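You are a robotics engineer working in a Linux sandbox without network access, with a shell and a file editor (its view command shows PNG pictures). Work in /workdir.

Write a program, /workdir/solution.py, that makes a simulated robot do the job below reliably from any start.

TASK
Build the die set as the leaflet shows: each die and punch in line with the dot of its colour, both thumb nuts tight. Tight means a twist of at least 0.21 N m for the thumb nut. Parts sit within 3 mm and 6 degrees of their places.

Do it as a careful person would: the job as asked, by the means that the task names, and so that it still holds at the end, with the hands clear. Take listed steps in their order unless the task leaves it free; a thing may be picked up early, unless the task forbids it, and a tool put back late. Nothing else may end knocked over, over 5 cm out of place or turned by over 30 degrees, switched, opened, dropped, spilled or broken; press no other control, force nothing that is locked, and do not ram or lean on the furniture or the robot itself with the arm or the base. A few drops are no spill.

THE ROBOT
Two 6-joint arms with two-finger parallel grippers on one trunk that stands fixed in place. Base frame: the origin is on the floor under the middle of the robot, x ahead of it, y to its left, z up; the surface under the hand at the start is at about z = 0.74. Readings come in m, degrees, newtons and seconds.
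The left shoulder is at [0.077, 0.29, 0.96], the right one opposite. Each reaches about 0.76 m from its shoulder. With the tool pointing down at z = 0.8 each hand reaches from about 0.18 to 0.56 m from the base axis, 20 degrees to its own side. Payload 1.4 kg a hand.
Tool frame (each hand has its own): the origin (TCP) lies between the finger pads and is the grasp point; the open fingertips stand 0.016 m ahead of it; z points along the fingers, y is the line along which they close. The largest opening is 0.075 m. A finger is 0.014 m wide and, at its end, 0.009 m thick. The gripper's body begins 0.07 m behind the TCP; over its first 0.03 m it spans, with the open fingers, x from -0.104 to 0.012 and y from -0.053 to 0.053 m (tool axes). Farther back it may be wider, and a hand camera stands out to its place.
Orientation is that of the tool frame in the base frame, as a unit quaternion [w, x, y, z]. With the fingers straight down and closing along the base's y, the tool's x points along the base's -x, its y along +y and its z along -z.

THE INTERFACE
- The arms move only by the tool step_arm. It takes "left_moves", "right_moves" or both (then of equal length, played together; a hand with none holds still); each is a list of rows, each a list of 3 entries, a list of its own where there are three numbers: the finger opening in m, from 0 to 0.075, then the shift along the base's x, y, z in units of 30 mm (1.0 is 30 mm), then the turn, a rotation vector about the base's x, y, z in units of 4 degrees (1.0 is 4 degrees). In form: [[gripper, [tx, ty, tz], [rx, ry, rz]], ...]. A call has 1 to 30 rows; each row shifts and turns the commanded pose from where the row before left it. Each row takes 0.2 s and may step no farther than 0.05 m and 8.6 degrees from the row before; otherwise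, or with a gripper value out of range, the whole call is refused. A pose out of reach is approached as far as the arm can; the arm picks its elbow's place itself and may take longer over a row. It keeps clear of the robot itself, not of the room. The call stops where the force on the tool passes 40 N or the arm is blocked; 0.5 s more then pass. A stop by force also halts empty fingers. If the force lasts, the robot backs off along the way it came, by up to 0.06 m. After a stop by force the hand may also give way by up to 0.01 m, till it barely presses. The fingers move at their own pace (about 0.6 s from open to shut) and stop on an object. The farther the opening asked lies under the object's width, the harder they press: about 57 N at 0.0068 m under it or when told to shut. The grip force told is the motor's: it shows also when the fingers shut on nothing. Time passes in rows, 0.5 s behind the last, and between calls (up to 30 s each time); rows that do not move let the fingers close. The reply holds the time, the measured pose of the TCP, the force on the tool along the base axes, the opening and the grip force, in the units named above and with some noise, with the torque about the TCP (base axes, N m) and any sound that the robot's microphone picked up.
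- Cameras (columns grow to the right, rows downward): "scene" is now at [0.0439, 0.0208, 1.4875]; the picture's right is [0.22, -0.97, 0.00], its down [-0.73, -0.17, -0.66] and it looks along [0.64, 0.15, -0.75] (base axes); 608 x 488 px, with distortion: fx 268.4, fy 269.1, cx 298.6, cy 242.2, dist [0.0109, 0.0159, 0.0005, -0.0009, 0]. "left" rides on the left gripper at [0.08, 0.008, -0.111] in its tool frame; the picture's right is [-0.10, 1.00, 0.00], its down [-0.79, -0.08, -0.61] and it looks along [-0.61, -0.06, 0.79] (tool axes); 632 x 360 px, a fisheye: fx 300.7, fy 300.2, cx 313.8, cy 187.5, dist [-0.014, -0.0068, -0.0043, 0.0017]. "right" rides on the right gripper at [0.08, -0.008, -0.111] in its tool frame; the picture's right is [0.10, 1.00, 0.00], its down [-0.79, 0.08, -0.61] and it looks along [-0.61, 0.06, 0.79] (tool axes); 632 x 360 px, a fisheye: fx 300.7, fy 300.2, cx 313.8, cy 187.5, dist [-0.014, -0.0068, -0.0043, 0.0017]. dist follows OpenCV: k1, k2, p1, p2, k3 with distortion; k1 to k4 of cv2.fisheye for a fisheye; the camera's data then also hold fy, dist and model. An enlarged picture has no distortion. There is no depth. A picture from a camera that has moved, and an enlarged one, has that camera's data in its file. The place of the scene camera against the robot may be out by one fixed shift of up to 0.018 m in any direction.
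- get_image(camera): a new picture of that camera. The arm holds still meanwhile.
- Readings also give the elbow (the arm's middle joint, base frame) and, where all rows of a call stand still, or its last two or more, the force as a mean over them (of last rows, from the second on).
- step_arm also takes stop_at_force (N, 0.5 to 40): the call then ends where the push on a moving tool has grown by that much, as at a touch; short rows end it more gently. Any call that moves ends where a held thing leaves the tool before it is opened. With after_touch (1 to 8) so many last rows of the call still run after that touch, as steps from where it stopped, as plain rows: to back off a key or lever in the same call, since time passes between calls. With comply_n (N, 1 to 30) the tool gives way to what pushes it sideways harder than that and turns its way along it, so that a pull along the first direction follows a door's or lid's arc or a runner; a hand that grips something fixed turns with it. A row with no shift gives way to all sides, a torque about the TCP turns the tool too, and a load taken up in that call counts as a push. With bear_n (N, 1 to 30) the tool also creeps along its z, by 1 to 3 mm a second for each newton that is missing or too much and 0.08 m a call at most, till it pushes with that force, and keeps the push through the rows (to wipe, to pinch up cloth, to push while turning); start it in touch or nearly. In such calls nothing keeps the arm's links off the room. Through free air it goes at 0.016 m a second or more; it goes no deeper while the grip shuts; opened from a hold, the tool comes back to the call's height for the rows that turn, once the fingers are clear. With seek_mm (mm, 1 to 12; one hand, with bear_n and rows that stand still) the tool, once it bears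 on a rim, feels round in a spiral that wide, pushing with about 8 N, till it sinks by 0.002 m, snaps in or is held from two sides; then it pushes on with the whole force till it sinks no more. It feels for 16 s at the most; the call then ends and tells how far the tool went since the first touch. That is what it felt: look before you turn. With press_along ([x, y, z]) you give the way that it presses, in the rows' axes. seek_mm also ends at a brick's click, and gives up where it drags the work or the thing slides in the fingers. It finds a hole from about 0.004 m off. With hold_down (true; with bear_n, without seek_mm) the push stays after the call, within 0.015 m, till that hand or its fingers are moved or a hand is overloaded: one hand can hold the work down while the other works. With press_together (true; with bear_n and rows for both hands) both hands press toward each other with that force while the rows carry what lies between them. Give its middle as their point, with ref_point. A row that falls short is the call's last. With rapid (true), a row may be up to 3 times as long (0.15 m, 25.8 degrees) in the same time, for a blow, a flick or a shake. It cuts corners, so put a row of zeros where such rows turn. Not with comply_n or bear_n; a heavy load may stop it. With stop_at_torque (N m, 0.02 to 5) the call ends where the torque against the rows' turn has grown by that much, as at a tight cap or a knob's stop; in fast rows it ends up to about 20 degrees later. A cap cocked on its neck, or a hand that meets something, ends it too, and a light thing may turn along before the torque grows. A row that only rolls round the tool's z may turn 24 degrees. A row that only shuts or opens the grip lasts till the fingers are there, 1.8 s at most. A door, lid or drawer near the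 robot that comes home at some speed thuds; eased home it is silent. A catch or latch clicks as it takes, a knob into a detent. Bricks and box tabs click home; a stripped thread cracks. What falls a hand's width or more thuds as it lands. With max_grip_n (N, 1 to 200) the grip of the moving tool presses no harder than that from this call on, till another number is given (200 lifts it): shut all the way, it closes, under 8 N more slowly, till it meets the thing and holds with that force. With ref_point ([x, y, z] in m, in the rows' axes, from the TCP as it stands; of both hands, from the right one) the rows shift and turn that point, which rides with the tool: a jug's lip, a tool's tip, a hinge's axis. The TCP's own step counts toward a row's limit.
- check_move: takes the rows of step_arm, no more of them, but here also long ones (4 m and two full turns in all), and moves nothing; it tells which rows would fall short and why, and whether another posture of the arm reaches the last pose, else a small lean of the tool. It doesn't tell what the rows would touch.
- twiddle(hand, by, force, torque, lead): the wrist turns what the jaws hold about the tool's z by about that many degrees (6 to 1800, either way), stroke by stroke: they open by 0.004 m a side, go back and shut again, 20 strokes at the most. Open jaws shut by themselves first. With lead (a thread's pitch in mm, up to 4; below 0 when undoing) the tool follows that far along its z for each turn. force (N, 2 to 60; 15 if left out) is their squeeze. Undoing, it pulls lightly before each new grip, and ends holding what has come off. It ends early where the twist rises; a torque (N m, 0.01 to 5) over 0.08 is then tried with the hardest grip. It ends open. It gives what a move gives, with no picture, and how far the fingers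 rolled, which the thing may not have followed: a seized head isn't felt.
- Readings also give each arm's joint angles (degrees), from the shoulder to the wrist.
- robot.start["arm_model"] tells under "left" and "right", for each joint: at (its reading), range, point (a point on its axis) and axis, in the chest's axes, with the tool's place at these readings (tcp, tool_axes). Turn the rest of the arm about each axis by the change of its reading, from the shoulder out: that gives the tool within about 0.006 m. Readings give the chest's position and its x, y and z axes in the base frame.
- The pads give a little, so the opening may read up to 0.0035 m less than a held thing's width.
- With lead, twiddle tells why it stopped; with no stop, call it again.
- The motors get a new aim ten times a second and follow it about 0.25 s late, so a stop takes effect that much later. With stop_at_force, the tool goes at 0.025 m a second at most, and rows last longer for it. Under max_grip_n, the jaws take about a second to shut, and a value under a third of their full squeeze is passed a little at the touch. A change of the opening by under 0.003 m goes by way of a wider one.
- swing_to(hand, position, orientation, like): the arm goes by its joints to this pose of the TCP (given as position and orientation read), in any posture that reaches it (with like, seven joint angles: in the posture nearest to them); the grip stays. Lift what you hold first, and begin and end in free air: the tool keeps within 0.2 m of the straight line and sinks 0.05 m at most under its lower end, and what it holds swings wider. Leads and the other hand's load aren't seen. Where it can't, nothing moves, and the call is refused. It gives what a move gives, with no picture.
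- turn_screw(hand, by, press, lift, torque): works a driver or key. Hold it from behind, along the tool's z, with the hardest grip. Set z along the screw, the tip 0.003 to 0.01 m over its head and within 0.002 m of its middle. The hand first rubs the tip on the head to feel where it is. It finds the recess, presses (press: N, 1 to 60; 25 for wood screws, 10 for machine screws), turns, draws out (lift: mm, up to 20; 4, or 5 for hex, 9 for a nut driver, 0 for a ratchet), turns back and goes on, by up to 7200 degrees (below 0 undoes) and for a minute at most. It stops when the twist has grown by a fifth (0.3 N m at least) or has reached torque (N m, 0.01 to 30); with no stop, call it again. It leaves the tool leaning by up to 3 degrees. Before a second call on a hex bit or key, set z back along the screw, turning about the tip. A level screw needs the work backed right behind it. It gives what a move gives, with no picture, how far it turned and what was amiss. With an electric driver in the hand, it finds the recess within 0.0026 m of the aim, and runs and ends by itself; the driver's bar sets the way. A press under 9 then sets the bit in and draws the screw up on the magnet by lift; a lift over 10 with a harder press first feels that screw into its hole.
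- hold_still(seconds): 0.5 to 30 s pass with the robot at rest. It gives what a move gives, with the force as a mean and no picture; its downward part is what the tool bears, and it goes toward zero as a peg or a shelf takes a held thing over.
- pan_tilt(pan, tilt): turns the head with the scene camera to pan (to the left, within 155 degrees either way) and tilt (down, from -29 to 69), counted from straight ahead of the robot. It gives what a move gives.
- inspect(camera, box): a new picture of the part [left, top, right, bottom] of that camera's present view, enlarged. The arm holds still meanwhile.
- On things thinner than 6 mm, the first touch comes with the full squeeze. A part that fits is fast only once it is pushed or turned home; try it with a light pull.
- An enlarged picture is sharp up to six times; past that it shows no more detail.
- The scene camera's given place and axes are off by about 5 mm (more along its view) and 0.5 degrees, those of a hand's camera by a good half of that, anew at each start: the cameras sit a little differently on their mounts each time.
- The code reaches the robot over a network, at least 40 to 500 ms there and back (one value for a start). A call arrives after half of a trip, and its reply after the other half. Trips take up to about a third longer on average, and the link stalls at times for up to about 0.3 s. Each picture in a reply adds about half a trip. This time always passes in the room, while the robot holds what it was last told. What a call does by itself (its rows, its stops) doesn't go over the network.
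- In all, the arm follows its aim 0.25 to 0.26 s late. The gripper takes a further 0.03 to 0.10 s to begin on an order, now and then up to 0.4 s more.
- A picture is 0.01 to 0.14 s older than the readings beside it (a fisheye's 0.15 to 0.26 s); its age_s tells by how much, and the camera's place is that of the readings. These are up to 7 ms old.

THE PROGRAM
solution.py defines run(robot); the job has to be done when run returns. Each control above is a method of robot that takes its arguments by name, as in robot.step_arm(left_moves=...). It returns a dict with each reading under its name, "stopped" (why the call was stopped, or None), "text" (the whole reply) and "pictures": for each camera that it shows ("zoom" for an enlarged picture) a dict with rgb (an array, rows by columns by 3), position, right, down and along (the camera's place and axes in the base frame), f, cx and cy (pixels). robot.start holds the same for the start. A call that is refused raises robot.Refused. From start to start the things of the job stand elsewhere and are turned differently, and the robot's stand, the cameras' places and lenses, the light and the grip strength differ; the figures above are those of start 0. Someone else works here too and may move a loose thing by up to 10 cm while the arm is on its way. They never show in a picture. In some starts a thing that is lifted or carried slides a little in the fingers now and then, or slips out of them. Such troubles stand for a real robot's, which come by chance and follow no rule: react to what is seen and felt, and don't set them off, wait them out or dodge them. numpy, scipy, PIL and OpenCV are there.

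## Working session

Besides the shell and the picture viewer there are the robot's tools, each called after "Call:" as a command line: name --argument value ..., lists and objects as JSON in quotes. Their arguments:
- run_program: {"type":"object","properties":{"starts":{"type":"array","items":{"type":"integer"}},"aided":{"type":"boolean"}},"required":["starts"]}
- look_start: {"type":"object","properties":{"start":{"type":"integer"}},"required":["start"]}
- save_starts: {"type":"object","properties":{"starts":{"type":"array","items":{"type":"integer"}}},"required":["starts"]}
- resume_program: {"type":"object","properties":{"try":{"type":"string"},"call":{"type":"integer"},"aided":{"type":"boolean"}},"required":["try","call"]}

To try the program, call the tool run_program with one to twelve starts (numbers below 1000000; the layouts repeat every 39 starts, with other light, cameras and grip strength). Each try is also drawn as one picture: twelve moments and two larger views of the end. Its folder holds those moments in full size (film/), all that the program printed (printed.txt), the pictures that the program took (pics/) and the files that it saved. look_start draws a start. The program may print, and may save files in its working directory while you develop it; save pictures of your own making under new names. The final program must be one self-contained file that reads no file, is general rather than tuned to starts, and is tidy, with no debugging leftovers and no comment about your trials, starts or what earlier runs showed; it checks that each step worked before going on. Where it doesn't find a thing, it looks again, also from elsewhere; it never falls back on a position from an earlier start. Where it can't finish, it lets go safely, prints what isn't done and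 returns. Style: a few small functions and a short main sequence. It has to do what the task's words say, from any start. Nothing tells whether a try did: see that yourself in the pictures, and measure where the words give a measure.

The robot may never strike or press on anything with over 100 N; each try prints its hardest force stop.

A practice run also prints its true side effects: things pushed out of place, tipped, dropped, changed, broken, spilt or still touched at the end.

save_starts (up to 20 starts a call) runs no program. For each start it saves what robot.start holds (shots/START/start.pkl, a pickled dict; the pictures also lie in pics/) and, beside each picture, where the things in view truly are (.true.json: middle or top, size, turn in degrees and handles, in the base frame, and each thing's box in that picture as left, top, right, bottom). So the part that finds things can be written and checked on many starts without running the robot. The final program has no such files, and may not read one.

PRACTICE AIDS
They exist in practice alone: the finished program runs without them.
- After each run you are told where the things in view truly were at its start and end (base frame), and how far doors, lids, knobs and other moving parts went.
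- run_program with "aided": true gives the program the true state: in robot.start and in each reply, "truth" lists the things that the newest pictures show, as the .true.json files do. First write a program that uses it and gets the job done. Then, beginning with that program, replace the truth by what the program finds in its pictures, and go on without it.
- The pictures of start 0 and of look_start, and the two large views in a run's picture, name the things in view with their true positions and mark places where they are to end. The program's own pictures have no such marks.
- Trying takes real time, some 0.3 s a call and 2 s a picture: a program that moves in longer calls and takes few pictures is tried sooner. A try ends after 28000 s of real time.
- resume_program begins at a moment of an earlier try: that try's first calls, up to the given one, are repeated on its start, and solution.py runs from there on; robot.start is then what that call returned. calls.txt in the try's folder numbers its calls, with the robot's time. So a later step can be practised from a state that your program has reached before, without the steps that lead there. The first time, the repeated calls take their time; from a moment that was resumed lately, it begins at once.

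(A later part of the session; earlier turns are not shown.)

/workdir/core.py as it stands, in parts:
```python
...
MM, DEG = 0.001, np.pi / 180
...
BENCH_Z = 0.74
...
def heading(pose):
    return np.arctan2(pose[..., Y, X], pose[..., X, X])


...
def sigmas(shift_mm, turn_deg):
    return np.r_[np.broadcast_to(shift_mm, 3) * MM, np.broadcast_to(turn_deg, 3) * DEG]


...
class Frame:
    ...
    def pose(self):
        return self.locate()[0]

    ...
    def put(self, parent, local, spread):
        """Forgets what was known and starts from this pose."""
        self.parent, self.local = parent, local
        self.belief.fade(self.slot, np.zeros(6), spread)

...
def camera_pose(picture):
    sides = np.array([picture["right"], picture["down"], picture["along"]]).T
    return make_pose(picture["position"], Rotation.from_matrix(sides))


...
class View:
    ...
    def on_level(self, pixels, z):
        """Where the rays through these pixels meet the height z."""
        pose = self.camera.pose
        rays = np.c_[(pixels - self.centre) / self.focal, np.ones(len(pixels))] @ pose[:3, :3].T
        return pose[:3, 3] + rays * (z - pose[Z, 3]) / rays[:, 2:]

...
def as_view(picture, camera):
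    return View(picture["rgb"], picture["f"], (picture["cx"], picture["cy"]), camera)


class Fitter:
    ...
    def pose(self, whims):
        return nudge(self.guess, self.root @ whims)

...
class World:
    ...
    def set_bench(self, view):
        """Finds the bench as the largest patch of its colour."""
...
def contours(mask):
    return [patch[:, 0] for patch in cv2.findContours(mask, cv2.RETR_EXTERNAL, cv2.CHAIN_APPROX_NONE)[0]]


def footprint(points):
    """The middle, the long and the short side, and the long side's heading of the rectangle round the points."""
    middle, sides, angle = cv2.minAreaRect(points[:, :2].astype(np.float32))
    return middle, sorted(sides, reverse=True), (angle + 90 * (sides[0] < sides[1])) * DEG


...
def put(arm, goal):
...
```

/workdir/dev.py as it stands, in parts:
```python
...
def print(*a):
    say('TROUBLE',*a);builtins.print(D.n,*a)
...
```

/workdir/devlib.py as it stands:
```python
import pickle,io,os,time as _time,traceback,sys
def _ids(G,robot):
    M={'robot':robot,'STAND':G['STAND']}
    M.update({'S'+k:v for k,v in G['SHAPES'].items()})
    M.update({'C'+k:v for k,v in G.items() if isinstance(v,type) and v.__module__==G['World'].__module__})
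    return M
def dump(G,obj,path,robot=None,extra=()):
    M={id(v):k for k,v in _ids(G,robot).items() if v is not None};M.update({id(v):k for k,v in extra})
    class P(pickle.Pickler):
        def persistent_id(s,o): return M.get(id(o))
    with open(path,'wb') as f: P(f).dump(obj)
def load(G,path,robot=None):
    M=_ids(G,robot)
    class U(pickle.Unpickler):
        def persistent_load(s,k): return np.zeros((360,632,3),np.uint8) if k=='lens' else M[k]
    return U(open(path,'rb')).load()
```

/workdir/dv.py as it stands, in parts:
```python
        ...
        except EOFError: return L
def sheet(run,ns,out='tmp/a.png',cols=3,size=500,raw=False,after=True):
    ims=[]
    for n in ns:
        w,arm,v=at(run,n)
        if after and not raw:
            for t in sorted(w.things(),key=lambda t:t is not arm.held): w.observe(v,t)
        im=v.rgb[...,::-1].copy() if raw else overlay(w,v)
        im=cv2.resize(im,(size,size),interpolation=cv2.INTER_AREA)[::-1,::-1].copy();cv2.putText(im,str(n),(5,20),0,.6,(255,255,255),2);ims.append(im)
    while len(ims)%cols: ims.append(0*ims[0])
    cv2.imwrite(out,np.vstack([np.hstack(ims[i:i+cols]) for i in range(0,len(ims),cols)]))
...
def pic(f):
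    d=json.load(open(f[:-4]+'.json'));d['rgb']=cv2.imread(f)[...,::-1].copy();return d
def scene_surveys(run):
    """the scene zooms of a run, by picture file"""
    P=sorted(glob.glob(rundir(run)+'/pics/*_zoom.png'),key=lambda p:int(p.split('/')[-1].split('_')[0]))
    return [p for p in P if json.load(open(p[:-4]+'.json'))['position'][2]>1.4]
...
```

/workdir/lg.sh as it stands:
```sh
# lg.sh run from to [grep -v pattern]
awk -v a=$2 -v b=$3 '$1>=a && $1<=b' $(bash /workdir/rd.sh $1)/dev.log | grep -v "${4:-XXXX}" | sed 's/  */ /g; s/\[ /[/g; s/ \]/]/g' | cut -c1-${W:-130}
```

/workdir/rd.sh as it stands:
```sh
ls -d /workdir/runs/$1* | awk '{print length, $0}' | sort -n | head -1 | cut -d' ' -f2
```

Call:
run_program --starts '[20,21,22,23,24,25,26,27]'

```text
start 20: the program ran to its end; ended at 1797 s after 909 calls; force stops 0; side effects: none; picture: runs/036_start20/film.png
truly, at the start (base frame, m): die set base middle [0.295, 0.188, 0.804], turned -33.0 degrees; green die middle [0.336, -0.188, 0.752], turned 82.0 degrees; green punch middle [0.521, -0.108, 0.777], turned -99.0 degrees; red die middle [0.484, -0.062, 0.798], turned -99.0 degrees; red punch middle [0.508, -0.187, 0.777], turned -99.0 degrees; yellow die middle [0.465, -0.18, 0.798], turned -99.0 degrees; yellow punch middle [0.528, -0.069, 0.777], turned -99.0 degrees; blue die middle [0.304, -0.07, 0.752], turned 38.0 degrees; blue punch middle [0.515, -0.148, 0.777], turned -99.0 degrees; black stripper plate middle [0.357, 0.548, 0.756], turned -86.0 degrees; silver punch plate middle [0.432, 0.554, 0.757], turned -86.0 degrees; orange top plate middle [0.308, 0.356, 0.746], turned -8.0 degrees; bronze spacer middle [0.309, -0.245, 0.748], turned 117.0 degrees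; purple spring middle [0.251, -0.113, 0.756], turned 2.0 degrees; bronze spacer middle [0.382, -0.225, 0.748], turned -78.0 degrees; purple spring middle [0.365, -0.285, 0.756], turned -109.0 degrees
truly, at the end (base frame, m): die set base middle [0.295, 0.188, 0.804], turned -33.0 degrees; green die middle [0.264, 0.209, 0.764], turned 127.0 degrees; red punch middle [0.285, 0.195, 0.809], turned -20.0 degrees; yellow die middle [0.306, 0.182, 0.764], turned 18.0 degrees; blue die middle [0.327, 0.168, 0.764], turned 108.0 degrees; black stripper plate middle [0.296, 0.188, 0.784], turned 147.0 degrees; silver punch plate middle [0.295, 0.188, 0.825], turned 147.0 degrees; orange top plate middle [0.296, 0.189, 0.846], turned -33.0 degrees; bronze spacer middle [0.348, 0.154, 0.772], turned -139.0 degrees; purple spring middle [0.349, 0.153, 0.804], turned 73.0 degrees; bronze spacer middle [0.243, 0.223, 0.772], turned -51.0 degrees; purple spring middle [0.242, 0.223, 0.804], turned 21.0 degrees; thumb nut middle [0.348, 0.154, 0.86], turned -127.0 degrees; thumb nut middle [0.243, 0.223, 0.86], turned -136.0 degrees; yellow cloth middle [0.093, -0.605, 0.755]; plate rest middle [0.357, 0.548, 0.746], turned -86.0 degrees
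78 the yellow die is not where it was
550 the yellow punch does not go in
undone [] [True, True]
cpu 413

start 21: the program ran to its end; ended at 1459 s after 769 calls; force stops 0; side effects: none; picture: runs/036_start21/film.png
truly, at the start (base frame, m): die set base middle [0.349, 0.176, 0.804], turned 95.0 degrees; green die middle [0.44, -0.151, 0.752], turned -178.0 degrees; green punch middle [0.375, -0.075, 0.777], turned -85.0 degrees; red die middle [0.328, -0.039, 0.798], turned -85.0 degrees; red punch middle [0.382, -0.155, 0.777], turned -85.0 degrees; yellow die middle [0.338, -0.158, 0.798], turned -85.0 degrees; yellow punch middle [0.372, -0.035, 0.777], turned -85.0 degrees; blue die middle [0.27, -0.063, 0.752], turned -37.0 degrees; blue punch middle [0.378, -0.115, 0.777], turned -85.0 degrees; black stripper plate middle [0.384, 0.539, 0.756], turned -86.0 degrees; silver punch plate middle [0.459, 0.543, 0.757], turned -86.0 degrees; orange top plate middle [0.29, 0.569, 0.758], turned 79.0 degrees; bronze spacer middle [0.545, -0.16, 0.748], turned -76.0 degrees; purple spring middle [0.407, -0.27, 0.756], turned -137.0 degrees; bronze spacer middle [0.487, -0.27, 0.748], turned 170.0 degrees; purple spring middle [0.442, -0.093, 0.756], turned -26.0 degrees
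truly, at the end (base frame, m): die set base middle [0.349, 0.176, 0.804], turned 95.0 degrees; green die middle [0.352, 0.138, 0.764], turned -175.0 degrees; green punch middle [0.351, 0.138, 0.809], turned 61.0 degrees; red die middle [0.35, 0.164, 0.764], turned 99.0 degrees; red punch middle [0.349, 0.163, 0.809], turned -103.0 degrees; yellow die middle [0.347, 0.188, 0.764], turned 56.0 degrees; blue die middle [0.345, 0.213, 0.764], turned 15.0 degrees; blue punch middle [0.345, 0.214, 0.809], turned -6.0 degrees; black stripper plate middle [0.348, 0.176, 0.784], turned 95.0 degrees; silver punch plate middle [0.348, 0.176, 0.825], turned 95.0 degrees; orange top plate middle [0.348, 0.176, 0.846], turned -85.0 degrees; purple spring middle [0.343, 0.239, 0.804], turned -138.0 degrees; bronze spacer middle [0.343, 0.238, 0.772], turned 166.0 degrees; purple spring middle [0.354, 0.113, 0.804], turned -47.0 degrees; thumb nut middle [0.354, 0.113, 0.86], turned 52.0 degrees; thumb nut middle [0.343, 0.239, 0.859], turned 101.0 degrees
undone [] [True, True]
cpu 291

start 22: the program ran to its end; ended at 1987 s after 987 calls; force stops 0; side effects: none; picture: runs/036_start22/film.png
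truly, at the start (base frame, m): die set base middle [0.457, 0.288, 0.804], turned 82.0 degrees; green die middle [0.452, 0.049, 0.752], turned -82.0 degrees; green punch middle [0.544, -0.086, 0.777], turned -66.0 degrees; red die middle [0.487, -0.067, 0.798], turned -66.0 degrees; red punch middle [0.576, -0.159, 0.777], turned -66.0 degrees; yellow die middle [0.536, -0.177, 0.798], turned -66.0 degrees; yellow punch middle [0.528, -0.049, 0.777], turned -66.0 degrees; blue die middle [0.404, -0.272, 0.752], turned 99.0 degrees; blue punch middle [0.56, -0.123, 0.777], turned -66.0 degrees; black stripper plate middle [0.548, 0.541, 0.756], turned -60.0 degrees; silver punch plate middle [0.614, 0.579, 0.757], turned -60.0 degrees; orange top plate middle [0.482, 0.503, 0.758], turned -60.0 degrees; bronze spacer middle [0.525, 0.125, 0.748], turned 58.0 degrees; purple spring middle [0.37, 0.183, 0.756], turned -62.0 degrees; bronze spacer middle [0.462, 0.099, 0.748], turned -65.0 degrees; purple spring middle [0.497, -0.243, 0.756], turned -112.0 degrees
truly, at the end (base frame, m): die set base middle [0.457, 0.288, 0.804], turned 82.0 degrees; green die middle [0.452, 0.252, 0.764], turned 98.0 degrees; red die middle [0.455, 0.276, 0.764], turned 101.0 degrees; yellow die middle [0.459, 0.301, 0.764], turned 68.0 degrees; blue die middle [0.462, 0.325, 0.764], turned -77.0 degrees; black stripper plate middle [0.457, 0.289, 0.784], turned -98.0 degrees; silver punch plate middle [0.458, 0.289, 0.825], turned -98.0 degrees; orange top plate middle [0.457, 0.289, 0.846], turned 82.0 degrees; bronze spacer middle [0.448, 0.226, 0.772], turned 98.0 degrees; purple spring middle [0.448, 0.226, 0.804], turned -62.0 degrees; bronze spacer middle [0.466, 0.351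, 0.772], turned -19.0 degrees; purple spring middle [0.466, 0.35, 0.804], turned -46.0 degrees; thumb nut middle [0.466, 0.351, 0.86], turned 24.0 degrees; thumb nut middle [0.448, 0.226, 0.86], turned 35.0 degrees; yellow cloth middle [0.243, -0.605, 0.755]
435 the silver punch plate cannot be put down as it is held
437 there is no place for the silver punch plate
439 there is no place for the silver punch plate
458 the left arm stopped in row 6 (left hand): the held thing left the tool; the commanded pose is now the measured one
671 the black nut is not seen in the hand
672 the right arm stopped in row 1 (right hand): the held thing left the tool; the commanded pose is now the measured one
undone [] [True, True]
cpu 407

start 23: the program ran to its end; ended at 662 s after 270 calls; force stops 0; side effects: none; picture: runs/036_start23/film.png
truly, at the start (base frame, m): die set base middle [0.269, 0.104, 0.804], turned 87.0 degrees; green die middle [0.358, 0.037, 0.752], turned -138.0 degrees; green punch middle [0.453, -0.215, 0.777], turned -93.0 degrees; red die middle [0.411, -0.173, 0.798], turned -93.0 degrees; red punch middle [0.449, -0.294, 0.777], turned -93.0 degrees; yellow die middle [0.405, -0.292, 0.798], turned -93.0 degrees; yellow punch middle [0.455, -0.175, 0.777], turned -93.0 degrees; blue die middle [0.306, -0.379, 0.752], turned -69.0 degrees; blue punch middle [0.451, -0.255, 0.777], turned -93.0 degrees; black stripper plate middle [0.36, 0.449, 0.756], turned -74.0 degrees; silver punch plate middle [0.434, 0.47, 0.757], turned -74.0 degrees; orange top plate middle [0.281, 0.436, 0.758], turned -84.0 degrees; bronze spacer middle [0.57, -0.222, 0.748], turned -99.0 degrees; purple spring middle [0.372, -0.045, 0.756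], turned 38.0 degrees; bronze spacer middle [0.401, -0.392, 0.748], turned -3.0 degrees; purple spring middle [0.476, -0.378, 0.756], turned -27.0 degrees
truly, at the end (base frame, m): die set base middle [0.269, 0.104, 0.804], turned 87.0 degrees; green die middle [0.267, 0.066, 0.764], turned -1.0 degrees; green punch middle [0.453, -0.215, 0.777], turned -93.0 degrees; red die middle [0.268, 0.091, 0.764], turned 154.0 degrees; red punch middle [0.449, -0.294, 0.777], turned -93.0 degrees; yellow die middle [0.27, 0.116, 0.764], turned 31.0 degrees; yellow punch middle [0.455, -0.175, 0.777], turned -93.0 degrees; blue die middle [0.27, 0.141, 0.764], turned -107.0 degrees; blue punch middle [0.451, -0.255, 0.777], turned -93.0 degrees; black stripper plate middle [0.36, 0.449, 0.756], turned -74.0 degrees; silver punch plate middle [0.434, 0.47, 0.757], turned -74.0 degrees; orange top plate middle [0.281, 0.436, 0.758], turned -84.0 degrees; bronze spacer middle [0.57, -0.222, 0.748], turned -99.0 degrees; purple spring middle [0.372, -0.045, 0.756], turned 38.0 degrees; bronze spacer middle [0.267, 0.041, 0.772], turned 24.0 degrees; purple spring middle [0.476, -0.378, 0.756], turned -27.0 degrees
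159 the bronze spacer cannot be reached
166 the bronze spacer cannot be reached
180 the bronze spacer is not where it was
205 the bronze spacer cannot be reached
210 the bronze spacer cannot be reached
225 the bronze spacer is not where it was
233 the bronze spacer cannot be reached
256 the bronze spacer cannot be reached
267 the bronze spacer cannot be reached
267 STOP the bronze spacer is not in its place
undone ['silver punch plate', 'black stripper plate', 'orange top plate', 'green punch', 'red punch', 'yellow punch', 'blue punch', 'purple spring', 'black nut', 'bronze spacer', 'purple spring', 'black nut'] [False, False]
cpu 187

start 24: the program ran to its end; ended at 568 s after 163 calls; force stops 0; side effects: none; picture: runs/036_start24/film.png
truly, at the start (base frame, m): die set base middle [0.249, 0.215, 0.804], turned -4.0 degrees; green die middle [0.27, -0.193, 0.752], turned -40.0 degrees; green punch middle [0.375, -0.149, 0.777], turned -91.0 degrees; red die middle [0.332, -0.107, 0.798], turned -91.0 degrees; red punch middle [0.373, -0.228, 0.777], turned -91.0 degrees; yellow die middle [0.329, -0.227, 0.798], turned -91.0 degrees; yellow punch middle [0.376, -0.109, 0.777], turned -91.0 degrees; blue die middle [0.246, -0.296, 0.752], turned -101.0 degrees; blue punch middle [0.374, -0.188, 0.777], turned -91.0 degrees; black stripper plate middle [0.357, 0.493, 0.756], turned -78.0 degrees; silver punch plate middle [0.431, 0.509, 0.757], turned -78.0 degrees; orange top plate middle [0.261, 0.535, 0.757], turned -85.0 degrees; bronze spacer middle [0.44, -0.13, 0.748], turned 150.0 degrees; purple spring middle [0.348, -0.301, 0.756], turned -132.0 degrees; bronze spacer middle [0.19, -0.272, 0.748], turned 128.0 degrees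; purple spring middle [0.28, -0.253, 0.756], turned 57.0 degrees
truly, at the end (base frame, m): die set base middle [0.249, 0.215, 0.804], turned -4.0 degrees; green die middle [0.27, -0.193, 0.752], turned -40.0 degrees; green punch middle [0.375, -0.149, 0.777], turned -91.0 degrees; red die middle [0.333, -0.107, 0.798], turned -89.0 degrees; red punch middle [0.373, -0.228, 0.777], turned -91.0 degrees; yellow die middle [0.329, -0.227, 0.798], turned -91.0 degrees; yellow punch middle [0.376, -0.109, 0.777], turned -91.0 degrees; blue die middle [0.246, -0.296, 0.752], turned -101.0 degrees; blue punch middle [0.374, -0.188, 0.777], turned -91.0 degrees; black stripper plate middle [0.357, 0.493, 0.756], turned -78.0 degrees; silver punch plate middle [0.431, 0.509, 0.757], turned -78.0 degrees; orange top plate middle [0.261, 0.535, 0.757], turned -85.0 degrees; bronze spacer middle [0.44, -0.13, 0.748], turned 150.0 degrees; purple spring middle [0.348, -0.301, 0.756], turned -132.0 degrees; bronze spacer middle [0.19, -0.272, 0.748], turned 128.0 degrees; purple spring middle [0.28, -0.253, 0.756], turned 57.0 degrees
10 the base or the holder is not in sight
16 the base or the holder is not in sight
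22 the base or the holder is not in sight
70 the left arm is held up
75 the left arm is held up
81 the left arm is held up
85 the left arm is held up
124 the right arm is held up
152 the left arm is held up
153 there is no clear way for the left arm
154 there is no clear way for the left arm
155 there is no clear way for the left arm
156 there is no clear way for the left arm
156 STOP the red die is not in its place
157 there is no clear way for the left arm
162 the left arm is held up
undone ['silver punch plate', 'black stripper plate', 'orange top plate', 'green die', 'red die', 'yellow die', 'blue die', 'green punch', 'red punch', 'yellow punch', 'blue punch', 'bronze spacer', 'purple spring', 'black nut', 'bronze spacer', 'purple spring', 'black nut'] [False, False]
cpu 295

start 25: the program ran to its end; ended at 1643 s after 892 calls; force stops 0; side effects: none; picture: runs/036_start25/film.png
truly, at the start (base frame, m): die set base middle [0.444, 0.329, 0.804], turned -108.0 degrees; green die middle [0.415, 0.099, 0.752], turned 62.0 degrees; green punch middle [0.542, -0.087, 0.777], turned -111.0 degrees; red die middle [0.515, -0.033, 0.798], turned -111.0 degrees; red punch middle [0.513, -0.161, 0.777], turned -111.0 degrees; yellow die middle [0.472, -0.145, 0.798], turned -111.0 degrees; yellow punch middle [0.556, -0.049, 0.777], turned -111.0 degrees; blue die middle [0.41, -0.137, 0.752], turned 99.0 degrees; blue punch middle [0.527, -0.124, 0.777], turned -111.0 degrees; black stripper plate middle [0.501, 0.609, 0.756], turned -114.0 degrees; silver punch plate middle [0.571, 0.578, 0.757], turned -114.0 degrees; orange top plate middle [0.375, 0.588, 0.755], turned 89.0 degrees; bronze spacer middle [0.494, 0.071, 0.748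], turned 168.0 degrees; purple spring middle [0.388, 0.017, 0.756], turned -129.0 degrees; bronze spacer middle [0.57, -0.225, 0.748], turned -32.0 degrees; purple spring middle [0.624, -0.172, 0.756], turned -44.0 degrees
truly, at the end (base frame, m): die set base middle [0.444, 0.329, 0.804], turned -108.0 degrees; green die middle [0.456, 0.365, 0.764], turned 93.0 degrees; green punch middle [0.456, 0.365, 0.809], turned -9.0 degrees; red die middle [0.448, 0.341, 0.764], turned 112.0 degrees; red punch middle [0.448, 0.341, 0.809], turned -112.0 degrees; yellow die middle [0.44, 0.317, 0.764], turned 35.0 degrees; yellow punch middle [0.44, 0.317, 0.809], turned -7.0 degrees; blue die middle [0.432, 0.294, 0.764], turned -49.0 degrees; blue punch middle [0.432, 0.294, 0.809], turned -159.0 degrees; black stripper plate middle [0.444, 0.33, 0.784], turned -108.0 degrees; silver punch plate middle [0.444, 0.329, 0.825], turned -108.0 degrees; orange top plate middle [0.445, 0.329, 0.846], turned 72.0 degrees; bronze spacer middle [0.464, 0.389, 0.772], turned -70.0 degrees; purple spring middle [0.464, 0.389, 0.804], turned -72.0 degrees; purple spring middle [0.424, 0.269, 0.804], turned 10.0 degrees; thumb nut middle [0.424, 0.27, 0.86], turned 134.0 degrees
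undone [] [True, True]
cpu 355

start 26: the program ran to its end; ended at 1778 s after 902 calls; force stops 0; side effects: none; picture: runs/036_start26/film.png
truly, at the start (base frame, m): die set base middle [0.36, 0.226, 0.804], turned -80.0 degrees; green die middle [0.286, -0.361, 0.752], turned -112.0 degrees; green punch middle [0.442, -0.206, 0.777], turned -81.0 degrees; red die middle [0.392, -0.173, 0.798], turned -81.0 degrees; red punch middle [0.454, -0.285, 0.777], turned -81.0 degrees; yellow die middle [0.411, -0.292, 0.798], turned -81.0 degrees; yellow punch middle [0.435, -0.166, 0.777], turned -81.0 degrees; blue die middle [0.463, -0.396, 0.752], turned 68.0 degrees; blue punch middle [0.448, -0.245, 0.777], turned -81.0 degrees; black stripper plate middle [0.44, 0.442, 0.756], turned -80.0 degrees; silver punch plate middle [0.514, 0.456, 0.757], turned -80.0 degrees; orange top plate middle [0.365, 0.429, 0.758], turned -80.0 degrees; bronze spacer middle [0.397, -0.378, 0.748], turned 166.0 degrees; purple spring middle [0.515, -0.19, 0.756], turned 115.0 degrees; bronze spacer middle [0.584, -0.123, 0.748], turned -151.0 degrees; purple spring middle [0.329, -0.127, 0.756], turned -23.0 degrees
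truly, at the end (base frame, m): die set base middle [0.36, 0.226, 0.804], turned -80.0 degrees; green punch middle [0.352, 0.263, 0.809], turned 53.0 degrees; red die middle [0.357, 0.238, 0.764], turned 116.0 degrees; red punch middle [0.357, 0.239, 0.809], turned -69.0 degrees; yellow die middle [0.362, 0.213, 0.764], turned 29.0 degrees; yellow punch middle [0.361, 0.214, 0.809], turned -95.0 degrees; blue punch middle [0.366, 0.189, 0.809], turned 51.0 degrees; black stripper plate middle [0.36, 0.226, 0.784], turned -80.0 degrees; silver punch plate middle [0.36, 0.226, 0.825], turned 100.0 degrees; orange top plate middle [0.36, 0.226, 0.846], turned 100.0 degrees; bronze spacer middle [0.348, 0.288, 0.772], turned -167.0 degrees; purple spring middle [0.349, 0.288, 0.804], turned -140.0 degrees; purple spring middle [0.371, 0.164, 0.804], turned -165.0 degrees; thumb nut middle [0.371, 0.164, 0.859], turned 116.0 degrees; thumb nut middle [0.348, 0.288, 0.86], turned 71.0 degrees; yellow cloth middle [0.143, -0.705, 0.755]
361 the purple spring is not where it was
undone [] [True, True]
cpu 422

start 27: the program ran to its end; ended at 1780 s after 823 calls; force stops 0; side effects: none; picture: runs/036_start27/film.png
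truly, at the start (base frame, m): die set base middle [0.342, 0.19, 0.804], turned 88.0 degrees; green die middle [0.478, -0.223, 0.752], turned 30.0 degrees; green punch middle [0.402, -0.159, 0.777], turned -94.0 degrees; red die middle [0.361, -0.116, 0.798], turned -94.0 degrees; red punch middle [0.396, -0.239, 0.777], turned -94.0 degrees; yellow die middle [0.352, -0.236, 0.798], turned -94.0 degrees; yellow punch middle [0.405, -0.119, 0.777], turned -94.0 degrees; blue die middle [0.299, -0.088, 0.752], turned -26.0 degrees; blue punch middle [0.399, -0.199, 0.777], turned -94.0 degrees; black stripper plate middle [0.373, 0.497, 0.756], turned -104.0 degrees; silver punch plate middle [0.446, 0.479, 0.757], turned -104.0 degrees; orange top plate middle [0.279, 0.579, 0.755], turned -105.0 degrees; bronze spacer middle [0.266, -0.041, 0.748], turned -33.0 degrees; purple spring middle [0.245, -0.277, 0.756], turned 126.0 degrees; bronze spacer middle [0.254, -0.153, 0.748], turned -175.0 degrees; purple spring middle [0.367, -0.344, 0.756], turned 103.0 degrees
truly, at the end (base frame, m): die set base middle [0.342, 0.19, 0.804], turned 88.0 degrees; green die middle [0.341, 0.153, 0.764], turned 149.0 degrees; green punch middle [0.341, 0.152, 0.809], turned -128.0 degrees; red die middle [0.341, 0.178, 0.764], turned 99.0 degrees; red punch middle [0.342, 0.177, 0.809], turned -70.0 degrees; yellow die middle [0.342, 0.203, 0.764], turned -135.0 degrees; yellow punch middle [0.342, 0.202, 0.809], turned -130.0 degrees; blue die middle [0.343, 0.228, 0.764], turned 63.0 degrees; blue punch middle [0.343, 0.227, 0.809], turned 40.0 degrees; black stripper plate middle [0.342, 0.19, 0.784], turned 89.0 degrees; silver punch plate middle [0.342, 0.19, 0.825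], turned 88.0 degrees; orange top plate middle [0.341, 0.19, 0.846], turned 88.0 degrees; bronze spacer middle [0.34, 0.127, 0.772], turned 103.0 degrees; purple spring middle [0.343, 0.253, 0.804], turned -94.0 degrees; bronze spacer middle [0.344, 0.253, 0.772], turned -145.0 degrees; purple spring middle [0.34, 0.127, 0.804], turned 172.0 degrees
77 the yellow die is not where it was
undone [] [True, True]
cpu 321
```

```bash
cd /workdir; W=150 bash lg.sh 036_start24 0 90 'slide' | head -90
```

```text
 1 0.0 fingers True [-1.3 0.1 2.8 -0.1 0. 0.]
 2 5.3 travel left [-85. -10. 110. 80. 90. 0.] miss [-0.1 -0.1 0.1 -0.1 -0.2 0.]
 3 5.3 fingers True [2.6 1.5 1.8 0.2 -0.1 -0.2]
 4 9.6 travel right [-85. -10. 110. 80. 90. 0.] miss [0.3 0.1 -0.2 0.1 0. 0.3]
 10 11.0 MISS bench leaflet 0.16/0.21 d [0. 0. 0. 0. 0. 0.] f1000
 10 11.0 search silver base True [248.8 210. 740.] L0 None
 10 11.0 search silver holder False [0. 0. 0.] L0 None
 10 11.0 search silver punch plate False [0. 0. 0.] L0 None
 10 11.0 search black stripper plate False [0. 0. 0.] L0 None
 10 11.0 search orange top plate False [0. 0. 0.] L0 None
 10 11.0 search green die True [268.2 -198.8 740.] L0 None
 10 11.0 search red die False [0. 0. 0.] L0 None
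 10 11.0 search yellow die False [0. 0. 0.] L0 None
 10 11.0 search blue die True [244.1 -301.6 740.] L0 None
 10 11.0 search green punch False [0. 0. 0.] L0 None
 10 11.0 search red punch False [0. 0. 0.] L0 None
 10 11.0 search yellow punch False [0. 0. 0.] L0 None
 10 11.0 search blue punch False [0. 0. 0.] L0 None
 10 11.0 search bronze spacer False [0. 0. 0.] L0 None
 10 11.0 search purple spring True [278.1 -258.4 740.] L0 None
 10 11.0 search black nut True [266. -111.1 740.] L0 None
 10 11.0 search bronze spacer False [0. 0. 0.] L0 None
 10 11.0 search purple spring True [345.6 -306.6 740.] L0 None
 10 11.0 search black nut False [0. 0. 0.] L0 None
 10 11.0 search silver punch plate False [0. 0. 0.] L0 None
 10 11.0 search black stripper plate False [0. 0. 0.] L0 None
 10 11.0 search orange top plate False [0. 0. 0.] L0 None
 10 11.0 TROUBLE the base or the holder is not in sight
 16 34.3 MISS bench leaflet 0.21/0.25 d [0. 0. 0. 0. 0. 0.] f1000
 16 34.3 search silver base True [248.5 208.2 740.] L0 None
 16 34.3 search silver holder False [0. 0. 0.] L0 None
 16 34.3 search silver punch plate False [0. 0. 0.] L0 None
 16 34.3 search black stripper plate False [0. 0. 0.] L0 None
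 16 34.3 search orange top plate False [0. 0. 0.] L0 None
 16 34.3 search green die True [267.9 -200.9 740.] L0 None
 16 34.3 search red die False [0. 0. 0.] L0 None
 16 34.3 search yellow die False [0. 0. 0.] L0 None
 16 34.3 search blue die True [243.9 -303.8 740.] L0 None
 16 34.3 search green punch False [0. 0. 0.] L0 None
 16 34.3 search red punch False [0. 0. 0.] L0 None
 16 34.3 search yellow punch False [0. 0. 0.] L0 None
 16 34.3 search blue punch False [0. 0. 0.] L0 None
 16 34.3 search bronze spacer False [0. 0. 0.] L0 None
 16 34.3 search purple spring True [277.9 -260.4 740.] L0 None
 16 34.3 search black nut True [265.7 -113. 740.] L0 None
 16 34.3 search bronze spacer False [0. 0. 0.] L0 None
 16 34.3 search purple spring True [345.4 -308.8 740.] L0 None
 16 34.3 search black nut False [0. 0. 0.] L0 None
 16 34.3 search silver punch plate False [0. 0. 0.] L0 None
 16 34.3 search black stripper plate False [0. 0. 0.] L0 None
 16 34.3 search orange top plate False [0. 0. 0.] L0 None
 16 34.3 TROUBLE the base or the holder is not in sight
 22 57.6 MISS bench leaflet 0.20/0.22 d [0. 0. 0. 0. 0. 0.] f1000
 22 57.6 search silver base True [248.9 212. 740.] L0 None
 22 57.6 search silver holder False [0. 0. 0.] L0 None
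 22 57.6 search silver punch plate False [0. 0. 0.] L0 None
 22 57.6 search black stripper plate False [0. 0. 0.] L0 None
 22 57.6 search orange top plate False [0. 0. 0.] L0 None
 22 57.6 search green die True [268.2 -196.8 740.] L0 None
 22 57.6 search red die False [0. 0. 0.] L0 None
 22 57.6 search yellow die False [0. 0. 0.] L0 None
 22 57.6 search blue die True [244.1 -299.6 740.] L0 None
 22 57.6 search green punch False [0. 0. 0.] L0 None
 22 57.6 search red punch False [0. 0. 0.] L0 None
 22 57.6 search yellow punch False [0. 0. 0.] L0 None
 22 57.6 search blue punch True [332.7 167.5 745.5] L88 None
 22 57.6 search bronze spacer False [0. 0. 0.] L0 None
 22 57.6 search purple spring True [278. -256.4 740.] L0 None
 22 57.6 search black nut True [266. -109.2 740.] L0 None
 22 57.6 search bronze spacer False [0. 0. 0.] L0 None
 22 57.6 search purple spring False [345.4 -308.8 740.] L0 None
 22 57.6 search black nut False [0. 0. 0.] L0 None
 22 57.6 search silver punch plate False [0. 0. 0.] L0 None
 22 57.6 search black stripper plate False [0. 0. 0.] L0 None
 22 57.6 search orange top plate False [0. 0. 0.] L0 None
 22 57.6 TROUBLE the base or the holder is not in sight
 28 89.1 MISS bench leaflet 0.16/0.17 d [0. 0. 0. 0. 0. 0.] f1000
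 28 89.1 search silver base True [247.5 209.7 740.] L0 None
 28 89.1 search silver holder True [442.8 195.4 740.] L0 None
 28 89.1 search silver punch plate False [0. 0. 0.] L0 None
 28 89.1 search black stripper plate False [0. 0. 0.] L0 None
 28 89.1 search orange top plate False [0. 0. 0.] L0 None
 28 89.1 search green die True [266.8 -199.3 740.] L0 None
 28 89.1 search red die False [0. 0. 0.] L0 None
 28 89.1 search yellow die False [0. 0. 0.] L0 None
 28 89.1 search blue die True [242.9 -302. 740.] L0 None
 28 89.1 search green punch False [0. 0. 0.] L0 None
 28 89.1 search red punch False [0. 0. 0.] L0 None
 28 89.1 search yellow punch False [0. 0. 0.] L0 None
 28 89.1 search blue punch False [332.6 167.4 745.5] L88 None
```

View /workdir/runs/036_start24/film.png

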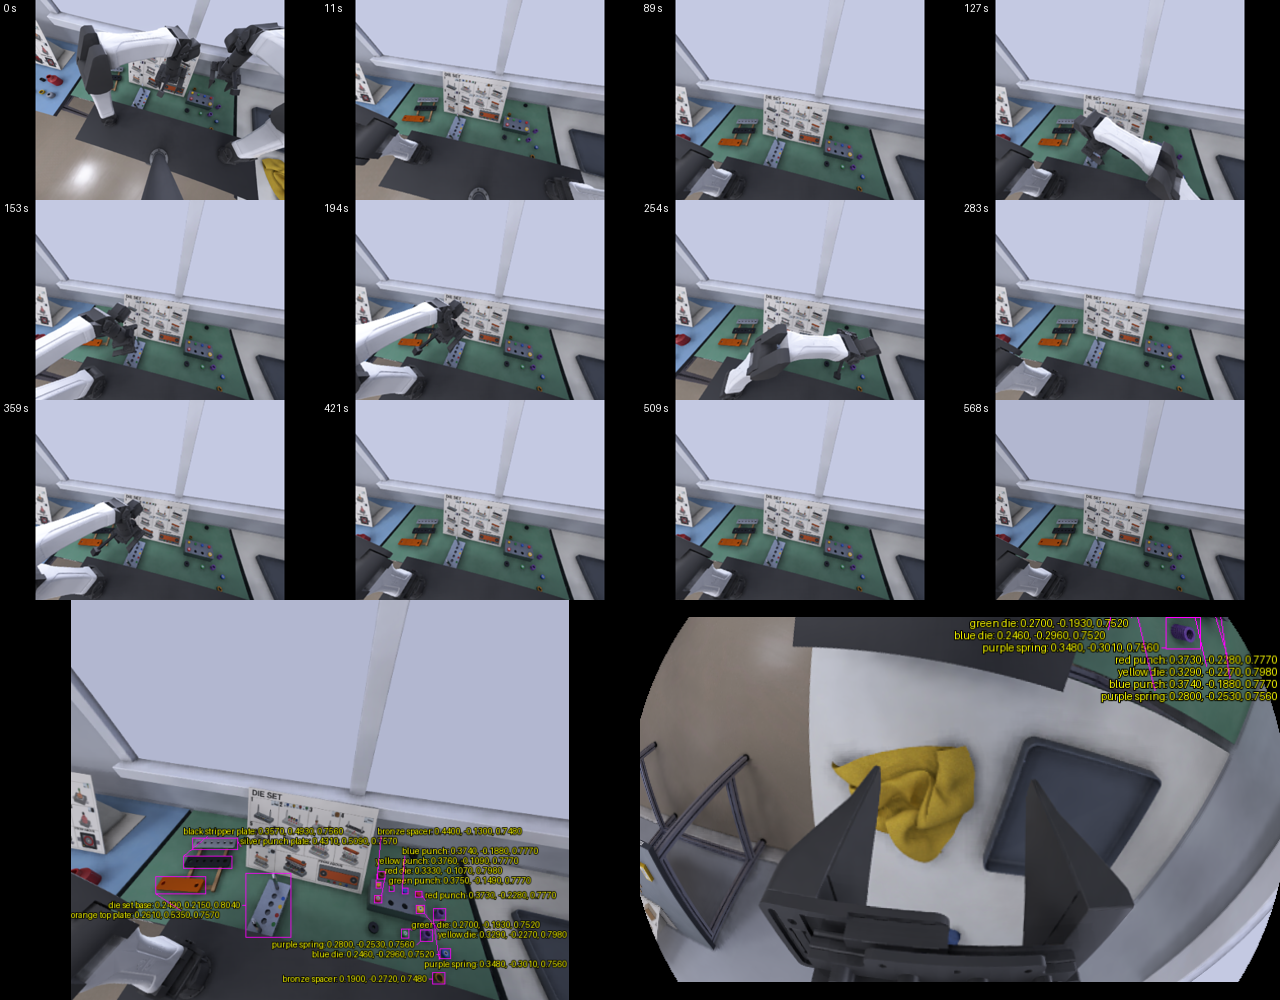

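```bash
cd /workdir && cat > t_tmp.py <<'E'
from dv import *
import os
for d in sorted(glob.glob('runs/03[346]_*')):
    run=os.path.basename(d);P=pic(scene_surveys(run)[0]);w=World();w.head.put(None,camera_pose(P),sigmas(10,.5));v=as_view(P,w.head);w.set_bench(v)
    mask=cv2.morphologyEx(v.mask("bench"),cv2.MORPH_OPEN,np.ones((3,3)));C=sorted(contours(mask),key=cv2.contourArea)[::-1]
    big=[c for c in C if cv2.contourArea(c)>300];m,s,y=footprint(v.on_level(np.vstack(big),BENCH_Z))
    print(run,(w.bench.pose[:2,3]*1000).round(),(w.bench_half*2000).round(),'%.1f'%(heading(w.bench.pose)/DEG),[int(cv2.contourArea(c)) for c in C[:5]],'all',(np.array(m)*1000).round(),(np.array(s)*1000).round(),'%.1f'%(y/DEG%180-90))
    if run.endswith('t24'): cv2.imwrite('tmp/a.png',np.hstack([v.rgb[...,::-1],cv2.cvtColor(mask*255,cv2.COLOR_GRAY2BGR)]))
E
python t_tmp.py
```

```text
033_start0 [577. 217.] [ 454. 1174.] 0.0 [28421] all [577. 217.] [1174.  454.] 0.0
033_start1 [416. 310.] [ 438. 1131.] 0.5 [28972, 159, 143, 8] all [416. 310.] [1131.  438.] 0.5
033_start14 [477. 206.] [ 441. 1139.] -0.1 [41363, 489, 196] all [477. 206.] [1139.  441.] -0.1
033_start19 [470.  97.] [ 446. 1148.] 0.2 [41737, 262, 192, 151] all [470.  97.] [1148.  446.] 0.2
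033_start3 [429. 239.] [ 445. 1146.] 0.0 [31477, 373, 147, 6] all [429. 239.] [1146.  445.] 0.0
033_start4 [465. 245.] [ 446. 1153.] -0.1 [32548] all [465. 245.] [1153.  446.] -0.1
033_start5 [527. 219.] [ 444. 1148.] 0.8 [34568, 4] all [527. 219.] [1148.  444.] 0.8
033_start7 [469. 253.] [ 442. 1139.] 0.4 [27697, 348, 145] all [469. 253.] [1139.  442.] 0.4
034_start10 [483. 148.] [ 447. 1150.] 0.2 [39242] all [483. 148.] [1150.  447.] 0.2
034_start11 [507.  94.] [ 437. 1133.] -0.3 [24813, 248, 118] all [507.  94.] [1133.  437.] -0.3
034_start12 [586. 159.] [ 443. 1143.] -0.5 [32483, 4] all [586. 159.] [1143.  443.] -0.5
034_start13 [562. 102.] [ 438. 1135.] -0.5 [34923, 12, 11] all [562. 102.] [1135.  438.] -0.5
034_start18 [483. 205.] [ 439. 1127.] 0.1 [47004] all [483. 205.] [1127.  439.] 0.1
034_start5 [527. 219.] [ 444. 1148.] 0.9 [34578] all [527. 219.] [1148.  444.] 0.9
034_start8 [415. 165.] [ 446. 1159.] -0.3 [42077, 179, 59] all [415. 165.] [1159.  446.] -0.3
034_start9 [464.  97.] [ 440. 1138.] 0.2 [37485, 164, 6] all [464.  97.] [1138.  440.] 0.2
036_start20 [420. 217.] [ 444. 1154.] -0.6 [29474, 4] all [420. 217.] [1154.  444.] -0.6
036_start21 [470. 202.] [ 443. 1149.] 0.2 [25807, 262, 117] all [470. 202.] [1149.  443.] 0.2
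036_start22 [566. 199.] [ 437. 1130.] 0.4 [31113] all [566. 199.] [1130.  437.] 0.4
036_start23 [414. 108.] [ 442. 1146.] -0.1 [40503] all [414. 108.] [1146.  442.] -0.1
036_start24 [394. -98.] [405. 660.] -0.2 [22056, 13659, 6] all [376. 150.] [1155.  444.] -0.3
036_start25 [581. 238.] [ 452. 1151.] -0.1 [19477, 202, 85] all [581. 238.] [1151.  452.] -0.1
036_start26 [472.  91.] [ 440. 1138.] 0.3 [37445] all [472.  91.] [1138.  440.] 0.3
036_start27 [422. 139.] [ 438. 1134.] -0.2 [47015, 204, 4, 4] all [422. 139.] [1134.  438.] -0.2
```

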